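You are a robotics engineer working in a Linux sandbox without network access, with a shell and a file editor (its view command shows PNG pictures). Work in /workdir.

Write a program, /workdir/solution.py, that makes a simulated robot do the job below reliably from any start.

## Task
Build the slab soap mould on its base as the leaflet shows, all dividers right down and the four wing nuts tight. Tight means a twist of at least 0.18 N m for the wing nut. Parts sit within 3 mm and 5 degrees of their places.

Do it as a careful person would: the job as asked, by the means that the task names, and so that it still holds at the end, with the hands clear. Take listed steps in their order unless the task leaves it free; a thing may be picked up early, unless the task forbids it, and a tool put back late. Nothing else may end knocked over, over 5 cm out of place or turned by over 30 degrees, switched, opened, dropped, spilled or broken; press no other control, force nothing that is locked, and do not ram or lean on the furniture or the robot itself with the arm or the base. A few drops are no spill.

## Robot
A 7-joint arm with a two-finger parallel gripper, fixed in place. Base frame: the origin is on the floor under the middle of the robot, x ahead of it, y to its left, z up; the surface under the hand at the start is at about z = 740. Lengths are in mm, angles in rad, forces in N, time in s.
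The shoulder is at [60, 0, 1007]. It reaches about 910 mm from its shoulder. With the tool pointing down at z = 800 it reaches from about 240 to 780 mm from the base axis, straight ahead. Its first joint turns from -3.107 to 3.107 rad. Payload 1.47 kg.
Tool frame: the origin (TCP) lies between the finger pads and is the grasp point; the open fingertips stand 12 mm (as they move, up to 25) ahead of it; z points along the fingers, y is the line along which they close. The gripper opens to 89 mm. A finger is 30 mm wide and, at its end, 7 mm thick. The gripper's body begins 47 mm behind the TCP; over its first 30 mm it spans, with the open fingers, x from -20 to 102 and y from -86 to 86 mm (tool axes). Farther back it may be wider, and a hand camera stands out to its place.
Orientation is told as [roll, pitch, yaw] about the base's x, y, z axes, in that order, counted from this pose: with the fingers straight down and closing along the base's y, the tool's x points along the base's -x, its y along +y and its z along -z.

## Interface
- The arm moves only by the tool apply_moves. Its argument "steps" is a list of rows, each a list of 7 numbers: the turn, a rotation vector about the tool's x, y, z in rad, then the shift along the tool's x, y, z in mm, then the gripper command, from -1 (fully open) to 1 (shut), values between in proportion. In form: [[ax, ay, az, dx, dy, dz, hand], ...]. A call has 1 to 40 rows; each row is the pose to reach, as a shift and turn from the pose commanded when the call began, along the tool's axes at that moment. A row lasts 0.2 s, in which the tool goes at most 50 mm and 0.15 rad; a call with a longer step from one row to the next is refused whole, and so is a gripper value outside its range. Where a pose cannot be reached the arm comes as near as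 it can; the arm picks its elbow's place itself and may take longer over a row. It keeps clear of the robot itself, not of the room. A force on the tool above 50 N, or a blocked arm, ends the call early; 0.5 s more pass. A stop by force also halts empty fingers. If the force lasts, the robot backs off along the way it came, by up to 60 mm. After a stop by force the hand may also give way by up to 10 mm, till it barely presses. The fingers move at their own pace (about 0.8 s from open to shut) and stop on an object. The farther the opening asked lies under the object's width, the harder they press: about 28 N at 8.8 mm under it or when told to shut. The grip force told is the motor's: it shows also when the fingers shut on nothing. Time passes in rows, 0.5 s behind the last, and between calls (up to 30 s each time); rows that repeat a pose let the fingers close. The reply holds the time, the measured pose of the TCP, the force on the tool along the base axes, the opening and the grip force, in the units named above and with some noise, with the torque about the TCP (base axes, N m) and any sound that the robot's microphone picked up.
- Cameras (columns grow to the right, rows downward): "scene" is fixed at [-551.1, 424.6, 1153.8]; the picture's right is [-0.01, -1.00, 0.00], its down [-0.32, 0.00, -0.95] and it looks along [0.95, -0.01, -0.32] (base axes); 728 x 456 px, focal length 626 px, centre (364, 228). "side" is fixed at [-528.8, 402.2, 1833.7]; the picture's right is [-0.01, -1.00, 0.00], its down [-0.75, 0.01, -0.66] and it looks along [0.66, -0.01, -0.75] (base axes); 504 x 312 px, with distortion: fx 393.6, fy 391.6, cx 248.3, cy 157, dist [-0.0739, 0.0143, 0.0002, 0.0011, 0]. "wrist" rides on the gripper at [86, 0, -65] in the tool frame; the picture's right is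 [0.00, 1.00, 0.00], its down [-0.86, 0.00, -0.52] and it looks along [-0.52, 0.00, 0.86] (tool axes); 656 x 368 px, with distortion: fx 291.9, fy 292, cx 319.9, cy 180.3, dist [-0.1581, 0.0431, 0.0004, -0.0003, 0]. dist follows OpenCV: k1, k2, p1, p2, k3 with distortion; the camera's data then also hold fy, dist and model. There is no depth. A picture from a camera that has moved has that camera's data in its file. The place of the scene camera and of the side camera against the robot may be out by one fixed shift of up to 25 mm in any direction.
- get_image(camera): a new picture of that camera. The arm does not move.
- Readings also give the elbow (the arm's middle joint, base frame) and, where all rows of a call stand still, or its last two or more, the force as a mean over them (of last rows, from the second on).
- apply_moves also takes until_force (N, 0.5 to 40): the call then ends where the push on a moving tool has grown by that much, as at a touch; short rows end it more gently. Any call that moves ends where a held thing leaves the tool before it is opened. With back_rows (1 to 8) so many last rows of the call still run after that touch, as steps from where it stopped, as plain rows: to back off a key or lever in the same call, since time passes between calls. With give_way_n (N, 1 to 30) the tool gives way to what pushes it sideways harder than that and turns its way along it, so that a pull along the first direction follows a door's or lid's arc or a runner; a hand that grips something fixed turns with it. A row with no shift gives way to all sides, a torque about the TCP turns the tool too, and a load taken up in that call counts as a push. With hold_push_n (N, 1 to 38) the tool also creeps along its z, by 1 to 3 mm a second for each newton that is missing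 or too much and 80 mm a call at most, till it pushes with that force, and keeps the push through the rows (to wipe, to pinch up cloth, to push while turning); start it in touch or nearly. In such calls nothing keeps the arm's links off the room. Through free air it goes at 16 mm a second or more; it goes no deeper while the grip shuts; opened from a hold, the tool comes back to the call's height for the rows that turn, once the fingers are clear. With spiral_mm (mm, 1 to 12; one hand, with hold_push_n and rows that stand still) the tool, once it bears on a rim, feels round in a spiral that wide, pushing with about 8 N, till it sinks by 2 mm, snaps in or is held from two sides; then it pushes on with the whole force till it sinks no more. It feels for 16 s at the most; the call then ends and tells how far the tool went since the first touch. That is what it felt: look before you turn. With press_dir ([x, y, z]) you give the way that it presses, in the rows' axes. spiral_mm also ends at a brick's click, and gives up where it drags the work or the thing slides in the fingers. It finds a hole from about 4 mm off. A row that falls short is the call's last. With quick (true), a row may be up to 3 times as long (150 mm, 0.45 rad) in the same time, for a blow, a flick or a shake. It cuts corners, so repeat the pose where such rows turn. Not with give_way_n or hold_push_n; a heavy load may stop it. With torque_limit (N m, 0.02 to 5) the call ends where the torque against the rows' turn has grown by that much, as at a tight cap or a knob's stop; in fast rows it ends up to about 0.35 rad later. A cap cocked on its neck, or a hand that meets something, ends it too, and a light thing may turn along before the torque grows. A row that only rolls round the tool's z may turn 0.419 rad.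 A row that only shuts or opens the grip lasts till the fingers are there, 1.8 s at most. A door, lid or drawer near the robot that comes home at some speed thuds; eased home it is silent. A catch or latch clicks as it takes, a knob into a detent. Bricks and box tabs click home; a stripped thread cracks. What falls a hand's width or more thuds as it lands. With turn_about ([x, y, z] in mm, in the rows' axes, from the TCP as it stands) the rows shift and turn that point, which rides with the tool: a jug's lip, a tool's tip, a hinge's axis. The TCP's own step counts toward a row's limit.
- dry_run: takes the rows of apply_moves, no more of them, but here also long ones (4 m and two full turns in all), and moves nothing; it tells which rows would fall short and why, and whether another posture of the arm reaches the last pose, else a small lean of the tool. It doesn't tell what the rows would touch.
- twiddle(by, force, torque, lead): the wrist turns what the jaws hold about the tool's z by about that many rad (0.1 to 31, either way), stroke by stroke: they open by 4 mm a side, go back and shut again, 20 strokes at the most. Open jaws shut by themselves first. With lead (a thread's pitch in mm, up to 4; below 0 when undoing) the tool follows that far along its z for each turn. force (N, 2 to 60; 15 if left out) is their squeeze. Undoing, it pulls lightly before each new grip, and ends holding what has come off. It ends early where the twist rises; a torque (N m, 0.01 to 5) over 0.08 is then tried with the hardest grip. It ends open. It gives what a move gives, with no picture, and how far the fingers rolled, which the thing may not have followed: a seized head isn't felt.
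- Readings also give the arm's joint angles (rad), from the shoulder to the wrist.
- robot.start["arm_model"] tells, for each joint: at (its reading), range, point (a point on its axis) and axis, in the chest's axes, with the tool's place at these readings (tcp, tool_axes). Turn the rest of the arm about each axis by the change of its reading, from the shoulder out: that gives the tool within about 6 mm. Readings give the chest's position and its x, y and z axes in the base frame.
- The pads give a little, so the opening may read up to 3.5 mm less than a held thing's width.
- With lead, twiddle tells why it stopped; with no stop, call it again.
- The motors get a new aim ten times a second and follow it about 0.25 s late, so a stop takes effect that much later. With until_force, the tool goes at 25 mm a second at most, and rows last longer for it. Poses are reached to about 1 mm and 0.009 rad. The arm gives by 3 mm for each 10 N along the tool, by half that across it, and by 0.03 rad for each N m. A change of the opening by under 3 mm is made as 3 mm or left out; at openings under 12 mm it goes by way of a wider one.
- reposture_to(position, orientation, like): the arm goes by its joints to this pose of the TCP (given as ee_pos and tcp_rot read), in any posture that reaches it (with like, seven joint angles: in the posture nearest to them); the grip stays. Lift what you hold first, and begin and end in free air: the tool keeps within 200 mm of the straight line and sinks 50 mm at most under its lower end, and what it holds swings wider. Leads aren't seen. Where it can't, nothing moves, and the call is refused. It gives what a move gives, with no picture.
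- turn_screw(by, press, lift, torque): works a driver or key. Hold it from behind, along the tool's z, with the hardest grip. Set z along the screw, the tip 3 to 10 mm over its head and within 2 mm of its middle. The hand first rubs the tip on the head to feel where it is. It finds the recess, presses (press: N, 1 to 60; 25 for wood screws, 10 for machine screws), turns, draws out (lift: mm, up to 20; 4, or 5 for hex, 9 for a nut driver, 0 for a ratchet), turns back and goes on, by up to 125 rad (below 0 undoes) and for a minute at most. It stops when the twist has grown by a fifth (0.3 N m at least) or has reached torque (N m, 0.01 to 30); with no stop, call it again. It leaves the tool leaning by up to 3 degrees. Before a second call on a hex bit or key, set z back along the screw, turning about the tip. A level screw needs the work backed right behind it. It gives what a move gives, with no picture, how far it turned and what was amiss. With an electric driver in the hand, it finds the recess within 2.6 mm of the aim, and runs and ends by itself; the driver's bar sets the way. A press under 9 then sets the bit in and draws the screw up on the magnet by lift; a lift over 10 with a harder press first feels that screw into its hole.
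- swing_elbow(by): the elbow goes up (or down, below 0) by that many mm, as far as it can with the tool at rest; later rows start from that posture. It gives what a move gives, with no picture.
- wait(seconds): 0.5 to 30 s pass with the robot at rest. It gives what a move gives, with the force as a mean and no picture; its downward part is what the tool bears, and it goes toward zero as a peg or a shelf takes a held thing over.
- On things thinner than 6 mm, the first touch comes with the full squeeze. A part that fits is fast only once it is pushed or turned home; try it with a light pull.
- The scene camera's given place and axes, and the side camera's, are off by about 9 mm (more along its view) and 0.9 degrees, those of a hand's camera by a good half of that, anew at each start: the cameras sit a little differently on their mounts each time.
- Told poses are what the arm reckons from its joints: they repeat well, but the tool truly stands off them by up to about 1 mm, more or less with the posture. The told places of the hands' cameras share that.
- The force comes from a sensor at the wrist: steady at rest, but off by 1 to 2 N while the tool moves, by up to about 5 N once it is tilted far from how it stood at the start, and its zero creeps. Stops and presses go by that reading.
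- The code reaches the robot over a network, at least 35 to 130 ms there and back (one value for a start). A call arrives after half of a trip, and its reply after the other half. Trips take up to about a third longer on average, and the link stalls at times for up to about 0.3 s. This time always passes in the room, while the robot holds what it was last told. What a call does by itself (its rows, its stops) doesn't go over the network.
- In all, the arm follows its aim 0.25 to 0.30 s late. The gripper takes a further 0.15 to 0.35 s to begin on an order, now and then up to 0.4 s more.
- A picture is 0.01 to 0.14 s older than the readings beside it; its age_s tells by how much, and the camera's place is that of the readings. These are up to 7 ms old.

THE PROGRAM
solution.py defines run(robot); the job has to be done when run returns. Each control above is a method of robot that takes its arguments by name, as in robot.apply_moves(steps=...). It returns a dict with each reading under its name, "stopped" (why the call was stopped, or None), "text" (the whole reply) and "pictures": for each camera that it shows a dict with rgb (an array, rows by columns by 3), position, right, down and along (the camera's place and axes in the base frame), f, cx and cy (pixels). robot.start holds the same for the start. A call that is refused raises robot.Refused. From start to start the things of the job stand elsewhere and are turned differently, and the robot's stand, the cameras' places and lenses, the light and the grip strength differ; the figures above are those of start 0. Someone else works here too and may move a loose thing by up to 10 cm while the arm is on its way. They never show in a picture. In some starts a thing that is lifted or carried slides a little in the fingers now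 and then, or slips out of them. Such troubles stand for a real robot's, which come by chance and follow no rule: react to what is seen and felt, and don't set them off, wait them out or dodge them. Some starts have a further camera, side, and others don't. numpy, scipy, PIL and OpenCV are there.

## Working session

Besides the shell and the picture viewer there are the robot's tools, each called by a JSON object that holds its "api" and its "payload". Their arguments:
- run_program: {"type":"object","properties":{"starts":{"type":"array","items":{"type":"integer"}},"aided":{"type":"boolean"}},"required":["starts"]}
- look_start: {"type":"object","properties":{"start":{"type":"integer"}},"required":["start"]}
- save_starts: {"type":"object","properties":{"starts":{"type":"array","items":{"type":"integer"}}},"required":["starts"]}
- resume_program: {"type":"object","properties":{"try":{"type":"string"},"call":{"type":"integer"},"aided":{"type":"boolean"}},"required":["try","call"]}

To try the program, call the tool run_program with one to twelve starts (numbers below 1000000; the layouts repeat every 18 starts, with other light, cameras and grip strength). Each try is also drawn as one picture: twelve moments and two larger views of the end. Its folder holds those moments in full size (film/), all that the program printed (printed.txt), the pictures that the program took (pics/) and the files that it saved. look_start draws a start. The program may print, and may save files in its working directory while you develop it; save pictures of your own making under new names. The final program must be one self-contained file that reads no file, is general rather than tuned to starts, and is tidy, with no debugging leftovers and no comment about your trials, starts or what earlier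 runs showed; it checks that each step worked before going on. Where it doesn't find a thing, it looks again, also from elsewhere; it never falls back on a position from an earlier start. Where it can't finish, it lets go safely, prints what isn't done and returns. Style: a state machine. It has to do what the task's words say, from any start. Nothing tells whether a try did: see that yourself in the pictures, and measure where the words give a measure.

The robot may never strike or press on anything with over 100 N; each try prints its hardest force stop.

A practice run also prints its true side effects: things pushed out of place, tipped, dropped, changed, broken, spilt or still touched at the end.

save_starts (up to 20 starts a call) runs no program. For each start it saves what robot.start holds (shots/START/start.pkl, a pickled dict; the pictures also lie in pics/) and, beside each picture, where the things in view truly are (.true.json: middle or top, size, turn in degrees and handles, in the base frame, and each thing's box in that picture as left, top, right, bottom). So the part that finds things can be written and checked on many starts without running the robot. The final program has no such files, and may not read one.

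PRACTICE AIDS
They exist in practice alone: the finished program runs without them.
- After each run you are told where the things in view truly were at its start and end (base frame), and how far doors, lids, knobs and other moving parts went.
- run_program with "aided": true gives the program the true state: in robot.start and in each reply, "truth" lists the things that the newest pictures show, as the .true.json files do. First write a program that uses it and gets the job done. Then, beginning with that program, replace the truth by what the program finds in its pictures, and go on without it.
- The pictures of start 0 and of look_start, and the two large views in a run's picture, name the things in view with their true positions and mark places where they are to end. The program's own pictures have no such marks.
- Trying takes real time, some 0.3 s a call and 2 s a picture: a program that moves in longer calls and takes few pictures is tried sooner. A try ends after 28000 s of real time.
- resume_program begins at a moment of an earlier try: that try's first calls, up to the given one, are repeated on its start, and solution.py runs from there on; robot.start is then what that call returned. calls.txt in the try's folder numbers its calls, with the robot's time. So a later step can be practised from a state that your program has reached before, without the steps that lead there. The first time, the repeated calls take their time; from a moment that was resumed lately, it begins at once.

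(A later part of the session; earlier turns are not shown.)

```bash
cd /workdir && cat src/40_camera.py src/50_finding.py
```

```text
# ---------------------------------------------------------------- pictures

class Lens:
    """What is learnt about a camera: how it truly sits, and its white balance."""

    def __init__(self):
        self.mount = np.eye(4)
        self.gain = np.ones(3, np.float32)


class View:
    """A picture with its camera; for the wrist camera also the hand that is in it."""

    def __init__(self, picture, lens, tool=None, opening=WIDEST):
        self.rgb, self.lens, self.tool = picture["rgb"], lens, tool
        axes = np.array([picture["right"], picture["down"], picture["along"]]).T
        self.told = nudge(np.r_[picture["position"], spin_of(axes)])
        self.focal = np.array([picture["f"], picture.get("fy", picture["f"])])
        self.centre = np.array([picture["cx"], picture["cy"]]) - 0.5
        self.dist = np.array(picture.get("dist", np.zeros(5)), float)
        self.size = np.array(self.rgb.shape[1::-1])
        self.jitter = np.eye(4)
        self.hand = NOTHING if tool is None else finger_boxes(opening).at(tool).grown(2.5)

    @property
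    def frame(self):
        return self.told @ self.lens.mount @ self.jitter

    @property
    def eye(self):
        return self.frame[:3, 3]

    @property
    def light(self):
        """The picture in linear light."""
        return (self.rgb.astype(np.float32) / 160) ** 2 * self.lens.gain

    def tinted(self, tint):
        return self.light @ np.float32(tint)

    def likeness(self, material):
        """For each pixel, from 0 to 1, how near its hue is to that of the material."""
        logs = np.log(cv2.GaussianBlur(self.light, (0, 0), 0.6) + 0.002)
        misses = logs[..., ::2] - logs[..., 1:2] - material.hue
        return np.exp(-(misses ** 2).sum(-1) / 0.25 ** 2)

    def project(self, points):
        """Pixels of the points; far outside the picture for those beyond the lens's field."""
        local = place(inverse(self.frame), points)
        x, y = np.moveaxis(local[..., :2] / np.maximum(local[..., 2:], 1e-3), -1, 0)
        r = x * x + y * y
        k1, k2, p1, p2, k3 = self.dist
        bend = 1 + r * (k1 + r * (k2 + r * k3))
        out = np.stack([x * bend + 2 * p1 * x * y + p2 * (r + 2 * x * x),
                        y * bend + 2 * p2 * x * y + p1 * (r + 2 * y * y)], -1)
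        return np.where(r[..., None] < 3, out * self.focal + self.centre, -1e3)

    def shows(self, pixels, border=3):
        return ((pixels > border) & (pixels < self.size - 1 - border)).all(-1)

    def cover(self, boxes):
        """Mask of the pixels that the boxes cover."""
        mask = np.zeros(self.rgb.shape[:2], np.uint8)
        signs = np.array([s for s in itertools.product((-1, 0, 1), repeat=3) if any(s)])
        for frame, half, skin in zip(boxes.frames, boxes.halves, boxes.skins):
            pixels = self.project(place(frame, signs * (half + skin)))
            pixels = pixels[pixels[:, 0] != -1e3]
            if len(pixels) > 2:
                cv2.fillConvexPoly(mask, cv2.convexHull(np.int32(np.round(pixels))), 1)
        return mask > 0

    def at(self, image, points, hidden=None):
        """Values of an image of this view at a grid of points; NaN where it shows none."""
        blind = self.cover(self.hand) if hidden is None else self.cover(self.hand) | hidden
        image = image.astype(np.float32)
        image[blind] = np.nan
        pixels = self.project(points).astype(np.float32)
        return cv2.remap(image, pixels, None, cv2.INTER_LINEAR,
                         borderMode=cv2.BORDER_CONSTANT, borderValue=(np.nan,) * 4)


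class Edges:
    """The rims of a part in one view, and the picture's slopes across them.

    Where the wall under a rim shows and cannot be told from the top, its foot stands in for it.
    by_part and by_camera tell how the rims move in the picture with small changes of the
    pivot, a pose that carries the part, and of the camera's pose.
    """

    STEP = 0.25

    def __init__(self, part, view, others, reach, pivot):
        kind, frame = part.kind, part.frame
        points, inward = place(frame, kind.points), kind.inward @ frame[:3, :3].T
        wall = -(self._lay_out(view, points, inward, frame)[3] @ frame[:3, 2]) * kind.drops
        at_foot = (wall < -0.4) & ((wall > -6) | kind.sheer | part.is_held)
        points = points - np.outer(kind.drops * at_foot, frame[:3, 2])
        pixels, along, across, pull = self._lay_out(view, points, inward, frame)
        clear = view.shows(pixels, reach + 2)
        clear &= ~Boxes.joined([others.grown(1.2), part.solid.grown(-0.3), view.hand]).hide(
            view.eye, points)
        self.count = int(clear.sum())
        points, pixels, along, across, pull = (
            a[clear] for a in (points, pixels, along, across, pull))
        self.offsets = np.arange(-reach, reach + 0.01, self.STEP)
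        self.slopes = self._slopes(view.tinted(kind.material.tint), pixels, along, across, reach)
        local = pull @ pivot[:3, :3]
        self.by_part = np.c_[local, np.cross(place(inverse(pivot), points), local)]
        local = pull @ view.frame[:3, :3]
        self.by_camera = -np.c_[local, np.cross(place(inverse(view.frame), points), local)]

    @staticmethod
    def _lay_out(view, points, inward, frame):
        """The points' pixels, the rims' ways there, and the pixels across them for each mm."""
        pixels = view.project(points)
        moves = np.stack([view.project(points + 0.05 * axis) - pixels for axis in np.eye(3)], -1)
        along = unit(np.einsum("nij,nj->ni", moves, np.cross(inward, frame[:3, 2])))
        across = np.c_[-along[:, 1], along[:, 0]]
        pull = np.einsum("ni,nij->nj", across, moves) / 0.05
        sign = np.sign((pull * inward).sum(1))[:, None]
        return pixels, along, across * sign, pull * sign

    def _slopes(self, image, pixels, along, across, reach):
        if not self.count:
            return np.zeros((0, len(self.offsets)))
        offsets = np.arange(-reach - 2, reach + 2.01, self.STEP)
        lines = pixels[:, None] + offsets[:, None] * across[:, None]
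        profile = sum(cv2.remap(image, np.float32(lines + k * along[:, None]), None,
                                cv2.INTER_CUBIC) for k in (-0.8, 0, 0.8)) / 3
        return ndimage.gaussian_filter1d(profile, 2.6, order=1)[:, 8:-8] / self.STEP

    def support(self, changes):
        """How well the picture bears out each of some small changes of the part's pose."""
        index = np.round((changes @ self.by_part.T - self.offsets[0]) / self.STEP).astype(int)
        inside = (index >= 0) & (index < len(self.offsets))
        strength = np.tanh(self.slopes / 0.12)
        return (strength[np.arange(self.count), index * inside] * inside).sum(1)

    def found(self, near):
        """Offsets in pixels of the strongest edges near the rims, and which are real."""
        slopes, rows = self.slopes, np.arange(self.count)
        peaks = (slopes[:, 1:-1] >= slopes[:, :-2]) & (slopes[:, 1:-1] > slopes[:, 2:])
        worth = peaks * slopes[:, 1:-1] * np.exp(-0.5 * (self.offsets[1:-1] / near) ** 2)
        best = worth.argmax(1) + 1
        a, b, c = (slopes[rows, best + k] for k in (-1, 0, 1))
        fine = np.clip((a - c) / (2 * np.minimum(a - 2 * b + c, -1e-9)), -1, 1)
        return self.offsets[best] + fine * self.STEP, (b > 0.02) & (worth.max(1) > 0)


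def robust_solve(design, wanted, spread, so_far, tolerance):
    """Least squares that lets outliers go, with a prior of the given spread on the total."""
    change = np.zeros(len(spread))
    for k in range(8):
        scale = tolerance * max(1, 3 - k)
        weights = 1 / (1 + ((wanted - design @ change) / scale) ** 2) ** 2 / tolerance ** 2
        normal = design.T @ (design * weights[:, None]) + np.diag(spread ** -2.0)
        change = np.linalg.solve(normal, design.T @ (weights * wanted) - so_far / spread ** 2)
    return change


def on_table(shift, turn):
    """Spread of a pose for a part that rests on something level."""
    return np.array([shift, shift, 1e-3, 1e-6, 1e-6, turn])


def fit(parts, views, others, spread):
    """Moves the parts, as one, onto their edges in the views, by up to about twice the spread.

    Returns the share of their rims that the pictures bear out.
    """
    first = parts[0]
    length = first.kind.size[0] / 2
    reaches = spread * [1, 1, 1, length, length, length]
    nearest = min(np.linalg.norm(view.eye - first.frame[:3, 3]) for view in views)
    scale = views[0].focal[0] / max(nearest - first.kind.size[2], 70)

    def all_edges(reach):
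        return [Edges(part, view, Boxes.joined([others, solids(parts, part)]), reach, first.frame)
                for part in parts for view in views]

    axes = [np.zeros(1)] * 6
    for k in np.argsort(-reaches)[:3]:
        steps = min(math.ceil(2 * reaches[k] * scale), 10)
        axes[k] = np.linspace(-2, 2, 2 * steps + 1) * spread[k]
    changes = np.array(list(itertools.product(*axes)))
    edges = all_edges(min(math.ceil(3.5 * reaches.max() * scale) + 2, 40))
    support = sum(e.support(changes) for e in edges)
    total = changes[np.argmax(support - 0.5 * ((changes / spread) ** 2).sum(1))]
    carry_along(parts, first.frame @ nudge(total))
    for near in (3.0, 2.0, 1.2, 1.2):
        edges = all_edges(5)
        offsets, real = map(np.concatenate, zip(*(e.found(near) for e in edges)))
        design = np.concatenate([e.by_part for e in edges])[real]
        change = robust_solve(design, offsets[real], spread, total, near / 3)
        carry_along(parts, first.frame @ nudge(change))
        total = total + change
    return (abs(offsets[real] - design @ change) < 0.8).sum() / max(len(offsets), 25)


def calibrate(parts, views, nears):
    """Fits the parts and the way the wrist camera truly sits on the hand, all at once."""
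    lens = views[0].lens
    spread = np.r_[[8, 8, 12, 0.015, 0.015, 0.015],
                   np.tile([20, 20, 0.4, 1e-6, 1e-6, 0.1], len(parts)),
                   np.tile([0.2, 0.2, 0.2, 4e-4, 4e-4, 4e-4], len(views))]
    total = np.zeros(len(spread))
    for near in nears:
        rows, wanted = [], []
        for (i, part), (j, view) in itertools.product(enumerate(parts), enumerate(views)):
            edges = Edges(part, view, solids(parts, part), math.ceil(2 * near) + 1, part.frame)
            offsets, real = edges.found(near)
            block = np.zeros((edges.count, len(spread) // 6, 6))
            block[:, 0] = block[:, 1 + len(parts) + j] = edges.by_camera
            block[:, 1 + i] = edges.by_part
            rows.append(block.reshape(-1, len(spread))[real])
            wanted.append(offsets[real])
        design, wanted = np.concatenate(rows), np.concatenate(wanted)
        change = robust_solve(design, wanted, spread, total, near / 3)
        total += change
        steps = [nudge(six) for six in change.reshape(-1, 6)]
        lens.mount = lens.mount @ steps[0]
        for part, step in zip(parts, steps[1:]):
            part.frame = part.frame @ step
        for view, step in zip(views, steps[1 + len(parts):]):
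            view.jitter = view.jitter @ step
    return float(np.median(abs(wanted - design @ change)))


# ---------------------------------------------------------------- finding things

BENCH_DEPTH = 700.0
BENCH_SPAN = 1100.0
RELIEF_CELL = 3.0
WALL_GAP = 18.0


def balance_on_brightest(views):
    """Sets a first white balance: the brighter pixels are mostly wall, paper and base."""
    light = np.concatenate([view.light[::3, ::3].reshape(-1, 3) for view in views])
    total = light.sum(1)
    views[0].lens.gain /= np.median(light[total > np.percentile(total, 70)], 0)


def bench_colour(view):
    """Mask of the pixels that have the blue of the bench."""
    red, green, blue = np.moveaxis(cv2.GaussianBlur(view.light, (0, 0), 0.8) + 0.004, -1, 0)
    return (blue > 1.75 * red) & (blue > 1.3 * green) & (blue > 0.03)


def level_grid(frame, x0, x1, y0, y1, cell, height=0.0):
    """Points of a level grid in the frame; its columns run along x and its rows along y."""
    x, y = np.meshgrid(np.arange(x0, x1, cell), np.arange(y0, y1, cell))
    return place(frame, np.dstack([x, y, np.full_like(x, height)]))


def find_bench(views):
    """Pose of the bench: origin at its near right corner, x to the right, y to the back."""
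    grid = level_grid(pose(z=TABLE), -400, 1150, -700, 1150, 3.0)
    seen = np.array([view.at(bench_colour(view), grid) for view in views])
    blue = (np.nan_to_num(seen) > 0.5).any(0)
    blue = ndimage.binary_opening(blue, iterations=2)
    labels, _ = ndimage.label(ndimage.binary_dilation(blue, iterations=8))
    sizes = np.bincount(labels[blue], minlength=2)
    if sizes.max() < 3000:
        raise Setback("the bench is not to be seen")
    points = grid[blue & (labels == sizes.argmax())][:, :2]
    best = (0, None)
    for yaw in np.radians(np.arange(-180, 45, 0.5)):
        depth = points @ [-math.sin(yaw), math.cos(yaw)]
        before = np.cumsum(np.bincount(np.int32(np.maximum(depth, 0) / 2), minlength=350))
        sharpness = before[56:350] - 1.3 * before[50:344]
        if sharpness.max() > best[0]:
            right = np.sort(points @ [math.cos(yaw), math.sin(yaw)])[-10]
            front = 2 * (51 + sharpness.argmax())
            best = (sharpness.max(), pose(z=TABLE, yaw=yaw) @ pose(right, front))
    return best[1]


def aimed_at(point, distance, yaw, pitch):
    """Tool pose whose camera looks at the point; the camera stands out towards yaw.

    The pitch swings the fingertips towards the camera's side: at 0.54 it looks straight down.
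    """
    tool = pose(yaw=yaw + math.pi, pitch=pitch) @ FINGERS_DOWN
    camera = tool @ CAMERA_IN_TOOL
    return pose(*(point - distance * camera[:3, 2] - camera[:3, 3])) @ tool


def blend(views, values, grid):
    """The mean of the views' values at a level grid; steep and near views count most."""
    total, weights = 0.0, 1e-12
    for view, value in zip(views, values):
        way = view.eye - grid
        weight = np.isfinite(value) * (300 * way[..., 2] / (way ** 2).sum(-1)) ** 6
        total, weights = total + np.nan_to_num(value) * weight, weights + weight
    return np.float32(np.where(weights > 1e-6, total / weights, np.nan))


def top_view(views, tint, grid):
    """What the views show at a level grid, under a tint; NaN where none shows it."""
    return blend(views, (view.at(view.tinted(tint), grid) for view in views), grid)


def oblongs(image, length, width, band, count):
    """The likeliest places of a bright oblong in an image: (column, row, angle), best first."""
    side = int(np.hypot(*image.shape))
    middle = np.array(image.shape[::-1]) / 2
    image = np.nan_to_num(image, nan=np.nanmedian(image))
    found = []
    for angle in np.arange(-math.pi / 2, math.pi / 2, min(0.04, 3.5 / length)):
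        turn = spin([0, 0, angle])[:2, :2]
        back = np.c_[turn, middle - turn @ [side / 2, side / 2]]
        turned = cv2.warpAffine(image, back, (side, side), borderMode=cv2.BORDER_REPLICATE,
                                flags=cv2.INTER_LINEAR | cv2.WARP_INVERSE_MAP)
        along = cv2.blur(turned, (int(length / 3) | 1, 1))
        across = cv2.blur(turned, (1, int(width * 0.8) | 1))
        along = np.tanh(4 * (np.roll(along, -band, 0) - np.roll(along, band, 0)))
        across = np.tanh(4 * (np.roll(across, -band - 1, 1) - np.roll(across, band + 1, 1)))
        steps = [-sign * np.roll(along, (-sign * round(width / 2), round(k * length / 3)), (0, 1))
                 for sign in (-1, 1) for k in (-1, 0, 1)]
        steps += [-sign * np.roll(across, -sign * round(length / 2), 1) for sign in (-1, 1)]
        score = np.minimum.reduce(steps) + sum(steps) / 8
        for _ in range(count):
            _, best, _, (x, y) = cv2.minMaxLoc(score)
            found.append((best, *(back @ [x, y, 1]), angle))
            cv2.circle(score, (x, y), int(width / 2 + 8), -9.0, -1)
    picked = []
    for _, x, y, angle in sorted(found, reverse=True):
        if len(picked) < count and all(math.hypot(x - a, y - b) > width / 2 + 8
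                                       for a, b, _ in picked):
            picked.append((x, y, angle))
    return picked


def face_grooves(part, views):
    """Turns a board's pose round if the pictures show its grooves on the other side."""
    grooves = CROSS_GROOVES + (-END_GROOVE, END_GROOVE) if part.kind is SIDE else LONG_GROOVES
    inset = part.kind.size[1] / 2 - 2
    spots = place(part.frame, [[(x, y, 50) for x in grooves] for y in (inset, -inset)])
    grooved, plain = top_view(views, WOOD.tint, spots)
    if np.nansum(grooved - plain) > 0:
        part.frame = part.frame @ pose(yaw=math.pi)


def candidates(kind, count, views, area):
    """Rough places of parts of a kind in an area, given as (pose, x0, x1, y0, y1)."""
    frame, x0, x1, y0, y1 = area
    length, width, height = kind.size
    foot, height = (RACK_FLOOR, 46.0) if kind in (LONG, CROSS) else (0.0, height)
    cell = min(max(width / 6, 1.0), 4.0 if kind is BASE else 2.0)
    grid = level_grid(frame, x0, x1, y0, y1, cell, foot + height)
    image = top_view(views, kind.material.tint, grid)
    if not np.isfinite(image).any():
        return []
    return [Part(kind, frame @ pose(x0 + column * cell, y0 + row * cell, foot, angle))
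            for column, row, angle in oblongs(image, length / cell, width / cell, 2, count)]


def find_base(views, area):
    """Finds the base, and learns from it how the wrist camera sits and what is white."""
    lens = views[0].lens
    for base in candidates(BASE, 3, views, area):
        fit([base], views, NOTHING, on_table(6, 0.015))
        calibrate([base], views, (8, 5, 3, 2, 1.2))
        if fit([base], views, NOTHING, on_table(1, 0.005)) > 0.7:
            plate = level_grid(base.frame, -110, 110, -70, 70, 10, PLATE)
            lens.gain /= [np.nanmedian(top_view(views, tint, plate)) for tint in np.eye(3)]
            return base
        lens.mount = np.eye(4)
    raise Setback("the base is not to be seen")


def has_its_colour(part, views):
    kind = part.kind
    top = place(part.frame, kind.points + kind.inward * min(kind.size[1] / 2, 5))[None]
    likeness = blend(views, (view.at(view.likeness(kind.material), top) for view in views), top)
    return np.mean(np.nan_to_num(likeness) > 0.4) > 0.9


def find_parts(kind, count, views, area, known):
    """Looks for up to so many parts of a kind besides the known ones."""
    rated = []
    for part in candidates(kind, count + 4, views, area):
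        if kind in (SIDE, END):
            face_grooves(part, views)
        rated.append((fit([part], views, solids(known), on_table(2, 0.015)), part))
    parts = []
    for share, part in sorted(rated, key=lambda pair: -pair[0]):
        is_free = part.solid.gaps(solids([*known, *parts])).min() > -1.5
        if share > 0.5 and len(parts) < count and is_free and has_its_colour(part, views):
            parts.append(part)
    return parts


def relief(views, bench):
    """A grid over the bench, and the heights under which no view sees through to its blue."""
    grid = level_grid(bench, -BENCH_SPAN, -10, 12, BENCH_DEPTH - 20, RELIEF_CELL)
    clear = [ndimage.binary_erosion(bench_colour(view)) & ~view.cover(view.hand) for view in views]
    heights = np.zeros(grid.shape[:2])
    solid = np.argwhere(heights == 0)
    for height in range(2, 280, 8):
        for view, mask in zip(views, clear):
            pixels = view.project(grid[tuple(solid.T)] + UP * height)
            free = view.shows(pixels)
            free[free] = mask[tuple(np.int32(np.round(pixels[free])).T[::-1])]
            solid = solid[~free]
        heights[tuple(solid.T)] = height + 8
    return grid, heights


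def leaflet_at(points, bench):
    """The leaning leaflet's boxes, if the footprint has its long straight front edge."""
    x, y = place(inverse(bench), points)[:, :2].T
    columns = np.int32(np.round((x - x.min()) / RELIEF_CELL))
    front = ndimage.minimum(y, columns, np.arange(columns.max() + 1))
    if not 380 < len(front) * RELIEF_CELL < 520:
        return None
    along = x.min() + RELIEF_CELL * np.arange(len(front))
    slope = np.median(front[50:-15] - front[15:-50]) / (35 * RELIEF_CELL)
    line = np.median(front - slope * along) + slope * along
    on_line = np.flatnonzero(abs(front - line) < 6)
    if len(on_line) < 0.6 * len(front):
        return None
    first, last = on_line[[0, -1]]
    foot = bench @ pose(along[first], line[first], yaw=math.atan(slope), roll=math.radians(62))
    width = max(math.hypot(along[last] - along[first], line[last] - line[first]), 420)
    return Boxes.spanning((0, width, 0, 305, -120, 0)).at(foot)


def columns_over(points, heights, bench):
    """Upright boxes, side by side, round a thing of unknown shape."""
    local = place(inverse(bench), points)[:, :2]
    tiles = np.floor((local - local.max(0)) / 27 - 1e-6)
    spans = []
    for tile in np.unique(tiles, axis=0):
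        inside = (tiles == tile).all(1)
        (x0, y0), (x1, y1) = local[inside].min(0), local[inside].max(0)
        if np.linalg.norm(points[inside][0, :2] - SHOULDER[:2]) < 950:
            spans.append((x0, x1, y0, y1, 0, np.percentile(heights[inside], 90)))
    return Boxes.spanning(*spans).at(bench)


def footprint(boxes, grid, margin):
    """Mask of the grid's points that lie under the boxes or within the margin of them."""
    mask = np.zeros(grid.shape[:2], bool)
    for frame, half in zip(boxes.frames, boxes.halves):
        mask |= (abs(place(inverse(frame), grid)[..., :2]) < half[:2] + margin).all(-1)
    return mask


def other_things(views, bench, known):
    """Boxes round the leaflet, and round whatever else stands besides the known boxes."""
    grid, heights = relief(views, bench)
    unknown = (heights > 0) & ~footprint(known, grid, 16)
    labels, count = ndimage.label(ndimage.binary_opening(unknown, iterations=2))
    leaflets, clutter = [], []
    for label in range(1, count + 1):
        points, tops = grid[labels == label], heights[labels == label]
        is_small = np.ptp(points, axis=0).max() < 60 and np.median(tops) < 30
        is_thin = ndimage.distance_transform_edt(labels == label).max() * RELIEF_CELL <= 12
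        is_wall = place(inverse(bench), points)[:, 0].min() > -60
        if is_small or is_thin or is_wall:
            continue
        leaflet = np.median(tops) > 50 and leaflet_at(points, bench)
        if leaflet:
            leaflets.append(leaflet)
        else:
            clutter.append(columns_over(points, tops, bench))
    return Boxes.joined(leaflets), Boxes.joined(clutter)
```

```bash
cd /workdir && cat src/55_nuts.py src/60_arm.py src/70_scene.py
```

```text
# ---------------------------------------------------------------- finding the nuts

WING = [(7, 9), (11.5, 18.7), (15.7, 19.8), (19.5, 16.5), (19.5, 12), (11.5, 3.5), (7.5, 1.5)]
NUT_PIECES = [np.array([(side * x, y, z) for x, z in WING for y in (-2, 2)]) for side in (-1, 1)]
NUT_PIECES.append(np.array([(x, y, z) for x, y in hole(0, 15.4) for z in (0, 10)]))
# How a nut rests on the bench: on its foot, on its side, or tipped over onto both wings.
UPRIGHT = np.eye(4)
LYING = pose(0, 10, 8, roll=math.pi / 2)
TIPPED = pose(0, 7.9, 12.05, roll=math.pi / 2 + 0.55)
RESTS = (UPRIGHT, LYING, TIPPED)


def greyness(view):
    """For each pixel, from 0 for the bench's blue to 1 for bare metal."""
    red, green, blue = np.moveaxis(cv2.GaussianBlur(view.light, (0, 0), 0.6) + 0.003, -1, 0)
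    bench = np.median((red / blue)[bench_colour(view)])
    grey = np.clip(1.7 * (red / blue - bench) / (1 - bench) - 0.2, 0, 1)
    return np.where((red > 1.6 * blue) | (green > 1.35 * np.maximum(red, blue)), np.nan, grey)


class Patch:
    """The bench round a point as one view shows it, to be compared with the outline of a nut."""

    CELL, HALF = 0.4, 54.0

    def __init__(self, view, point, bench):
        self.frame = bench @ pose(*place(inverse(bench), point)[:2])
        self.eye = place(inverse(self.frame), view.eye)
        grid = level_grid(self.frame, -self.HALF, self.HALF, -self.HALF, self.HALF, self.CELL)
        self.grey = view.at(greyness(view), grid)
        x, y, _ = np.moveaxis(place(inverse(bench), grid), -1, 0)
        self.known = np.isfinite(self.grey) & (x < -3) & (y > 2)
        self.evidence = np.float32(np.where(self.known, self.grey - 0.4, 0))

    def outline(self, frame):
        """How much of each cell a nut hides, at a pose in the patch's frame."""
        mask = np.zeros(self.grey.shape, np.uint8)
        for piece in NUT_PIECES:
            way = place(frame, piece) - self.eye
            shadow = (self.eye[:2] - way[:, :2] * self.eye[2] / way[:, 2:] + self.HALF) / self.CELL
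            cv2.fillConvexPoly(mask, cv2.convexHull(np.int32(16 * shadow)), 255, cv2.LINE_AA, 4)
        return np.float32(mask) / 255

    def misfit(self, guess, rest):
        return -(self.outline(pose(*guess[:2], 0, guess[2]) @ rest) * self.evidence).sum()

    def best_for(self, rest):
        """(misfit, pose) of the nut that fits best among those that rest in the given way."""
        starts, shift = [], int(26 / self.CELL)
        for yaw in np.arange(0, math.pi if rest is UPRIGHT else 2 * math.pi, 0.21):
            template = self.outline(pose(yaw=yaw) @ rest)[shift:-shift, shift:-shift]
            scores = cv2.matchTemplate(self.evidence, template, cv2.TM_CCORR)
            _, best, _, spot = cv2.minMaxLoc(scores)
            starts.append((best, *((np.array(spot) - shift) * self.CELL), yaw))
        start = np.array(max(starts)[1:])
        options = {"initial_simplex": np.vstack([start, start + np.diag([1, 1, 0.08])]),
                   "xatol": 0.01, "fatol": 1}
        result = optimize.minimize(self.misfit, start, (rest,), "Nelder-Mead", options=options)
        return result.fun, self.frame @ pose(*result.x[:2], 0, result.x[2]) @ rest

    def overlap(self, nut):
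        """How well the nut explains what is seen round it, from 0 to 1."""
        model = self.outline(inverse(self.frame) @ nut.frame)
        gaps = cv2.distanceTransform(np.uint8(model < 0.5), cv2.DIST_L2, 3) * self.CELL
        model, grey = (image[self.known & (gaps < 5)] for image in (model, self.grey))
        return float(np.minimum(model, grey).sum() / (np.maximum(model, grey).sum() + 200))


def fit_nut(view, point, bench):
    """The nut that best explains the picture round a point, and how well it does."""
    for _ in range(3):
        patch = Patch(view, point, bench)
        nut = Part(NUT, min(map(patch.best_for, RESTS), key=lambda pair: pair[0])[1])
        point = place(nut.frame, [0, 0, 10])
        if apart(pose(*point), patch.frame) < 15:
            break
    return nut, patch.overlap(nut)


def find_nuts(count, views, bench, known):
    """Looks for up to so many nuts on the bench, outside the known boxes."""
    cell = 2.0
    grid = level_grid(bench, -BENCH_SPAN, -4, 4, BENCH_DEPTH - 140, cell, 8.0)
    seen = (view.at(greyness(view), grid, view.cover(known.grown(2))) for view in views)
    grey = np.nan_to_num(blend(views, seen, grid)) > 0.45
    labels, blobs = ndimage.label(ndimage.binary_dilation(grey, iterations=2))
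    rated = []
    for label in range(1, blobs + 1):
        points = grid[grey & (labels == label)]
        if 90 < len(points) * cell ** 2 < 900 and np.ptp(points, axis=0).max() < 65:
            middle = points.mean(0)
            showing = [view for view in views if view.shows(view.project(middle), 15)
                       and unit(view.eye - middle)[2] > 0.8
                       and not Boxes.joined([known, view.hand]).hide(view.eye, middle[None])[0]]
            showing.sort(key=lambda view: unit(middle - view.eye)[2])
            fits = [fit_nut(view, middle, bench) for view in showing[:2]]
            rated += sorted(fits, key=lambda pair: -pair[1])[:1]
    nuts = []
    for nut, overlap in sorted(rated, key=lambda pair: -pair[1]):
        if overlap > 0.58 and all(apart(nut.frame, other.frame) > 20 for other in nuts):
            nuts.append(nut)
    return nuts[:count]


def rest_of(nut):
    return min(RESTS, key=lambda rest: abs(rest[2, 2] - nut.frame[2, 2]))


# ---------------------------------------------------------------- moving the arm

def best_posture(tools, hand, obstacles, room):
    """Joint angles for a row of tool poses, all with one swing of the elbow, or None."""
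    best, best_worth = None, -math.inf
    for swing in SWINGS:
        joints, reached = postures(tools, swing)
        if not reached.all() or abs(np.diff(joints, axis=0)).max(initial=0) > 2.5:
            continue
        gap = clearance(joints, hand, obstacles).min()
        worth = min(gap, 30) - 10 * abs(swing) - 60 * max(abs(joints[:, 6]).max() - 2.7, 0)
        if gap >= room and worth > best_worth:
            best, best_worth = joints, worth
        if best_worth > 29:
            break
    return best


def waypoints(start, goal):
    """Postures by way of which the arm may get from start to goal."""
    tools, seeds = [], []
    for joints in (start, goal):
        tool = links(joints)[0, 7]
        inward = unit(np.r_[SHOULDER[:2] - tool[:2, 3], 0])
        for rise, back in ((50, 0), (120, 0), (60, 40), (120, 80), (200, 120), (60, 160)):
            tools.append(pose(*(inward * back + UP * rise)) @ tool)
            seeds.append(joints)
    near_ends, reached = solve_joints(np.array(tools), seeds)
    swung = [start + [first, -share * start[1], third, 0, 0, 0, 0]
             for first, share, third in ((0.4, 0, 0), (0, 0, 0.7), (0.3, 0.5, 0.5))]
    upright = [[first, 0, bearing - first, 1.6, 0, 1.54, roll]
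               for bearing in np.linspace(-0.4, 1.7, 8) for roll in (start[6], goal[6])
               for first in (start[0], bearing)]
    nodes = np.concatenate([near_ends[reached], swung, upright])
    return nodes[((nodes > LOWEST + 0.1) & (nodes < HIGHEST - 0.1)).all(1)]


def plan_route(start, goal, hand, obstacles, room):
    """Joint waypoints from start to goal that keep away from the obstacles, or None."""
    ends = np.array([start, goal])
    end_gaps = clearance(ends, hand, obstacles)

    def length(a, b):
        return np.linalg.norm((a - b) * [500, 500, 200, 350, 150, 200, 110], axis=-1)

    def is_free(a, b):
        joints = np.linspace(a, b, int(length(a, b) / 15) + 2)
        needed = (end_gaps - 2 + 0.15 * length(joints[:, None], ends)).min(1)
        return (clearance(joints, hand, obstacles) >= np.minimum(needed, room)).all()

    if is_free(start, goal):
        return [goal]
    nodes = waypoints(start, goal)
    nodes = np.concatenate([ends, nodes[clearance(nodes, hand, obstacles) > 12]])
    queue, done = [(0.0, 0.0, [0])], set()
    while queue:
        _, cost, path = heapq.heappop(queue)
        here = path[-1]
        if here in done or (here and not is_free(nodes[path[-2]], nodes[here])):
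            continue
        if here == 1:
            return list(nodes[path[1:]])
        done.add(here)
        for k in set(range(len(nodes))) - done:
            so_far = cost + length(nodes[here], nodes[k]) + 100
            heapq.heappush(queue, (so_far + length(nodes[k], goal), so_far, path + [k]))
    return None


class Arm:
    """The robot's controls in terms of poses, with its newest readings."""

    def __init__(self, robot):
        self.robot = robot
        self.lens = Lens()
        self.read(robot.start)
        self.aim = self.tool
        self.opening = self.width

    def read(self, reply):
        roll, pitch, yaw = reply["tcp_rot"]
        self.tool = pose(*reply["ee_pos"], yaw, pitch, roll) @ FINGERS_DOWN
        self.joints = np.array(reply["joint angles"])
        self.force, self.torque = np.array(reply["ft_force"]), np.array(reply["torque"])
        self.width, self.stopped = reply["grip_width"], reply["stopped"]

    def follow(self, poses, **options):
        """Takes the tool through the poses, a row each. Tells whether it got to the end."""
        shut = min(max(1 - 2 * self.opening / WIDEST, -1), 1)
        shifts = [inverse(self.aim) @ frame for frame in poses]
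        rows = [[*map(float, spin_of(shift)), *map(float, shift[:3, 3]), shut] for shift in shifts]
        self.read(self.robot.apply_moves(steps=rows, **options))
        start, self.aim = self.aim, poses[-1]
        if self.stopped and "until_force" in options:
            way = unit(self.aim[:3, 3] - start[:3, 3])
            self.aim = pose(*(way * (way @ (self.tool[:3, 3] - self.aim[:3, 3])))) @ self.aim
        elif self.stopped or "hold_push_n" in options:
            self.aim = self.tool
        return self.is_on_aim(12, 0.04) and not self.stopped

    def is_on_aim(self, shift, turn):
        """Whether the tool stands so near its aim; if not, its pose counts as the aim."""
        miss = inverse(self.aim) @ self.tool
        if np.linalg.norm(miss[:3, 3]) > shift or np.linalg.norm(spin_of(miss)) > turn:
            self.aim = self.tool
            return False
        return True

    def glide(self, goal, step=25.0, turn=0.12, **options):
        """Takes the tool to the goal along a straight line."""
        shift = inverse(self.aim) @ goal
        six = np.r_[shift[:3, 3], spin_of(shift)]
        count = int(max(np.linalg.norm(six[:3]) / step, np.linalg.norm(six[3:]) / turn)) + 1
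        poses = [self.aim @ nudge(six * k / count) for k in range(1, count + 1)]
        return all(self.follow(poses[k:k + 40], **options) for k in range(0, count, 40))

    def creep(self, goal, **options):
        """Glides to the goal, making up for how the tool now stands off its aim."""
        return self.glide(goal @ inverse(self.tool) @ self.aim, **options)

    def rise(self, height, **options):
        return self.glide(lifted(self.aim, height), **options)

    def roll(self, angle, step, lead=0.0, **options):
        """Turns the tool about its own axis, clockwise for a positive angle, like a screw."""
        count = int(abs(angle) / step) + 1
        angles = np.arange(1, count + 1) * angle / count
        return self.follow([self.aim @ pose(z=lead * a / (2 * math.pi), yaw=a) for a in angles],
                           **options)

    def set_opening(self, opening):
        self.opening = opening
        self.follow([self.aim] * 2)

    def travel(self, goal, hand, obstacles):
        """Goes to the goal's joint angles round the obstacles."""
        route = (plan_route(self.joints, goal, hand, obstacles, 30)
                 or plan_route(self.joints, goal, hand, obstacles, 12))
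        if route is None:
            raise Setback("no clear way for the arm")
        for start, end in zip([self.joints] + route, route):
            count = int(abs(end - start)[:6].max() / 0.9) + 1
            for here, there in itertools.pairwise(np.linspace(start, end, count + 1)):
                try:
                    self.repose(there)
                except self.robot.Refused:
                    self.trace(here, there)

    def trace(self, start, end):
        """Takes the tool along the way that it has between two postures."""
        count = int(abs(end - start) @ [25, 25, 25, 20, 10, 10, 8]) + 1
        poses = list(links(np.linspace(start, end, count + 1)[1:])[:, 7])
        if not all(self.follow(poses[k:k + 20]) for k in range(0, count, 20)):
            raise Setback("the arm could not follow its way")

    def repose(self, joints):
        goal = links(joints)[0, 7]
        angles = Rotation.from_matrix((goal @ FINGERS_DOWN)[:3, :3]).as_euler("xyz")
        self.read(self.robot.reposture_to(position=goal[:3, 3].tolist(),
                                          orientation=angles.tolist(), like=joints.tolist()))
        self.aim = self.tool if self.stopped else goal
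        if self.stopped:
            raise Setback(f"the arm was stopped on its way ({self.stopped})")

    def rest(self, seconds=0.5):
        self.read(self.robot.wait(seconds=seconds))

    def picture(self):
        self.rest()
        self.is_on_aim(1.6, 0.012)
        picture = self.robot.get_image(camera="wrist")["pictures"]["wrist"]
        return View(picture, self.lens, self.tool, max(self.width, 0))


# ---------------------------------------------------------------- the scene

QUARTER = math.pi / 2
# The leaflet's steps: each kind of part with its seats in the base's frame.
SEATS = {SIDE: [pose(0, -90, PLATE), pose(0, 90, PLATE, math.pi)],
         END: [pose(side * END_GROOVE, 0, PLATE, side * QUARTER) for side in (-1, 1)],
         LONG: [pose(0, y, PLATE) for y in LONG_GROOVES],
         CROSS: [pose(x, 0, PLATE, QUARTER) for x in CROSS_GROOVES],
         BAR: [pose(x, 0, PLATE + 50, QUARTER) for x in (-134, 134)],
         NUT: [pose(x, y, PLATE + 65) for x, y in STUDS]}
# The kind whose grooves take a part's ends; the other parts go on the studs.
GUIDES = {END: SIDE, LONG: END, CROSS: SIDE}
PLAY_SPREAD = on_table(0.6, 0.003)
# The column under the shoulder and the pole of the robot's stand.
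STAND = Boxes.spanning((0, 120, -60, 60, 0, 920), (-135, -85, 110, 160, 0, 2000))


def reach_to(frame):
    return apart(frame, pose(*SHOULDER))


def bearing_of(point):
    return math.atan2(point[1] - SHOULDER[1], point[0] - SHOULDER[0])


class Scene:
    """What is known of the bench and of the things on it."""

    def __init__(self, bench):
        self.bench = bench
        self.rack = self.leaflet = NOTHING
        self.clutter = Boxes.spanning((-2500, 0, 0, BENCH_DEPTH, 0, 150),
                                      (-2500, 0, 250, BENCH_DEPTH, 0, 275)).at(bench)
        self.base = None
        self.loose, self.built = [], []

    @property
    def mould(self):
        return [self.base, *self.built] if self.base else []

    @property
    def parts(self):
        return self.mould + self.loose

    def update(self, views):
        """Finds the mould, the loose parts and the other things anew in views of the bench."""
        area = (self.bench, -BENCH_SPAN, 0, -40, 560)
        if self.base is None:
            self.base = find_base(views, area)
            self.bench = find_bench(views)
        else:
            self.find_mould(views, area)
        before, self.loose = self.loose, []
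        for kind in SEATS:
            if kind is not NUT and self.free_seats(kind):
                near = (self.bench, -560, 0, -20, 560) if kind in (LONG, CROSS) else area
                self.loose += find_parts(kind, len(self.free_seats(kind)), views, near, self.parts)
        slots = [part.frame for part in self.loose if part.kind in (LONG, CROSS)]
        self.rack = Boxes.joined([self.rack, RACK_SLOT.at(slots)])
        known = Boxes.joined([solids(self.parts), self.rack])
        self.leaflet, self.clutter = other_things(views, self.bench, known)
        known = Boxes.joined([known, self.leaflet, self.clutter])
        self.loose += find_nuts(len(self.free_seats(NUT)), views, self.bench, known)
        for part, earlier in itertools.product(self.loose, before):
            if apart(part.frame, earlier.frame) < 8:
                part.spurned = earlier.spurned

    def find_mould(self, views, area):
        """Looks for the mould where it was, and then all over the area."""
        home = self.base.frame
        for guess in [self.base, *candidates(BASE, 3, views, area)]:
            turn = wrap(heading(guess.frame) - heading(home), math.pi)
            carry_along(self.mould, pose(*guess.frame[:2, 3], home[2, 3], heading(home) + turn))
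            if self.refit_mould(views, NOTHING, on_table(5, 0.02)):
                return
        carry_along(self.mould, home)
        raise Setback("the mould is not to be seen")

    def refit_mould(self, views, others, spread):
        """Fits the mould as a whole, then each part within its play. Tells if it is there."""
        for part in self.built:
            part.frame = self.base.frame @ part.seat
        fit(self.mould, views, others, spread)
        for part in self.mould:
            fit([part], views, Boxes.joined([others, solids(self.mould, part)]), PLAY_SPREAD)
        return fit(self.mould, views, others, PLAY_SPREAD / 10) > 0.5

    def obstacles(self, but=None, sunk=0.0):
        """All that the arm has to avoid; the clutter, whose height is a bound, can be sunk."""
        room = Boxes.spanning((WALL_GAP, 500, -1500, 1200, -800, 1500),
                              (-2500, 500, BENCH_DEPTH, 1200, -800, 1500),
                              (-2500, 0, 0, BENCH_DEPTH, -200, 0)).at(self.bench)
        return Boxes.joined([room, STAND, self.rack, self.leaflet, self.clutter.at(pose(z=-sunk)),
                             solids(self.parts, but)])

    def is_free(self, boxes, but, margin):
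        """Whether the boxes stand over the bench and clear of all things but the given parts."""
        others = Boxes.joined([self.rack, self.leaflet, self.clutter,
                               solids(part for part in self.parts if part not in but)])
        local = inverse(self.bench) @ boxes.frames
        extent = np.einsum("nij,nj->ni", abs(local[:, :2, :3]), boxes.halves)
        return (boxes.gaps(others).min() > margin and (local[:, 0, 3] + extent[:, 0]).max() < -margin
                and (local[:, 1, 3] - extent[:, 1]).min() > margin)

    def free_seats(self, kind):
        """The seats for a kind of part that are not yet taken, the nearest first."""
        taken = [part.seat for part in self.built if part.kind is kind]
        free = [seat for seat in SEATS[kind] if all(apart(seat, other) > 1 for other in taken)]
        return sorted(free, key=lambda seat: reach_to(self.base.frame @ seat))

    def due(self):
        """The kind of part that is to be built in next, or None."""
        return next((kind for kind in SEATS if self.free_seats(kind)), None)

    def guides(self, kind):
        return [part for part in self.built if part.kind is GUIDES.get(kind)]

    def target(self, kind, seat):
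        """Pose that a part has to take in its seat, going by the parts that guide it."""
        guides = self.guides(kind)
        if not guides:
            return self.base.frame @ seat
        ends = []
        for end in place(seat, [(-kind.size[0] / 2, 0, 0), (kind.size[0] / 2, 0, 0)]):
            guide = min(guides, key=lambda part: np.linalg.norm(part.seat[:3, 3] - end))
            ends.append(place(guide.frame @ inverse(guide.seat), end))
        along = ends[1] - ends[0]
        return pose(*np.mean(ends, 0), math.atan2(along[1], along[0]))

    def entry(self, kind):
        """How high over its seat a part first meets what guides it."""
        return 50.0 if kind in GUIDES else STUD_TOP - SEATS[kind][0][2, 3]
```

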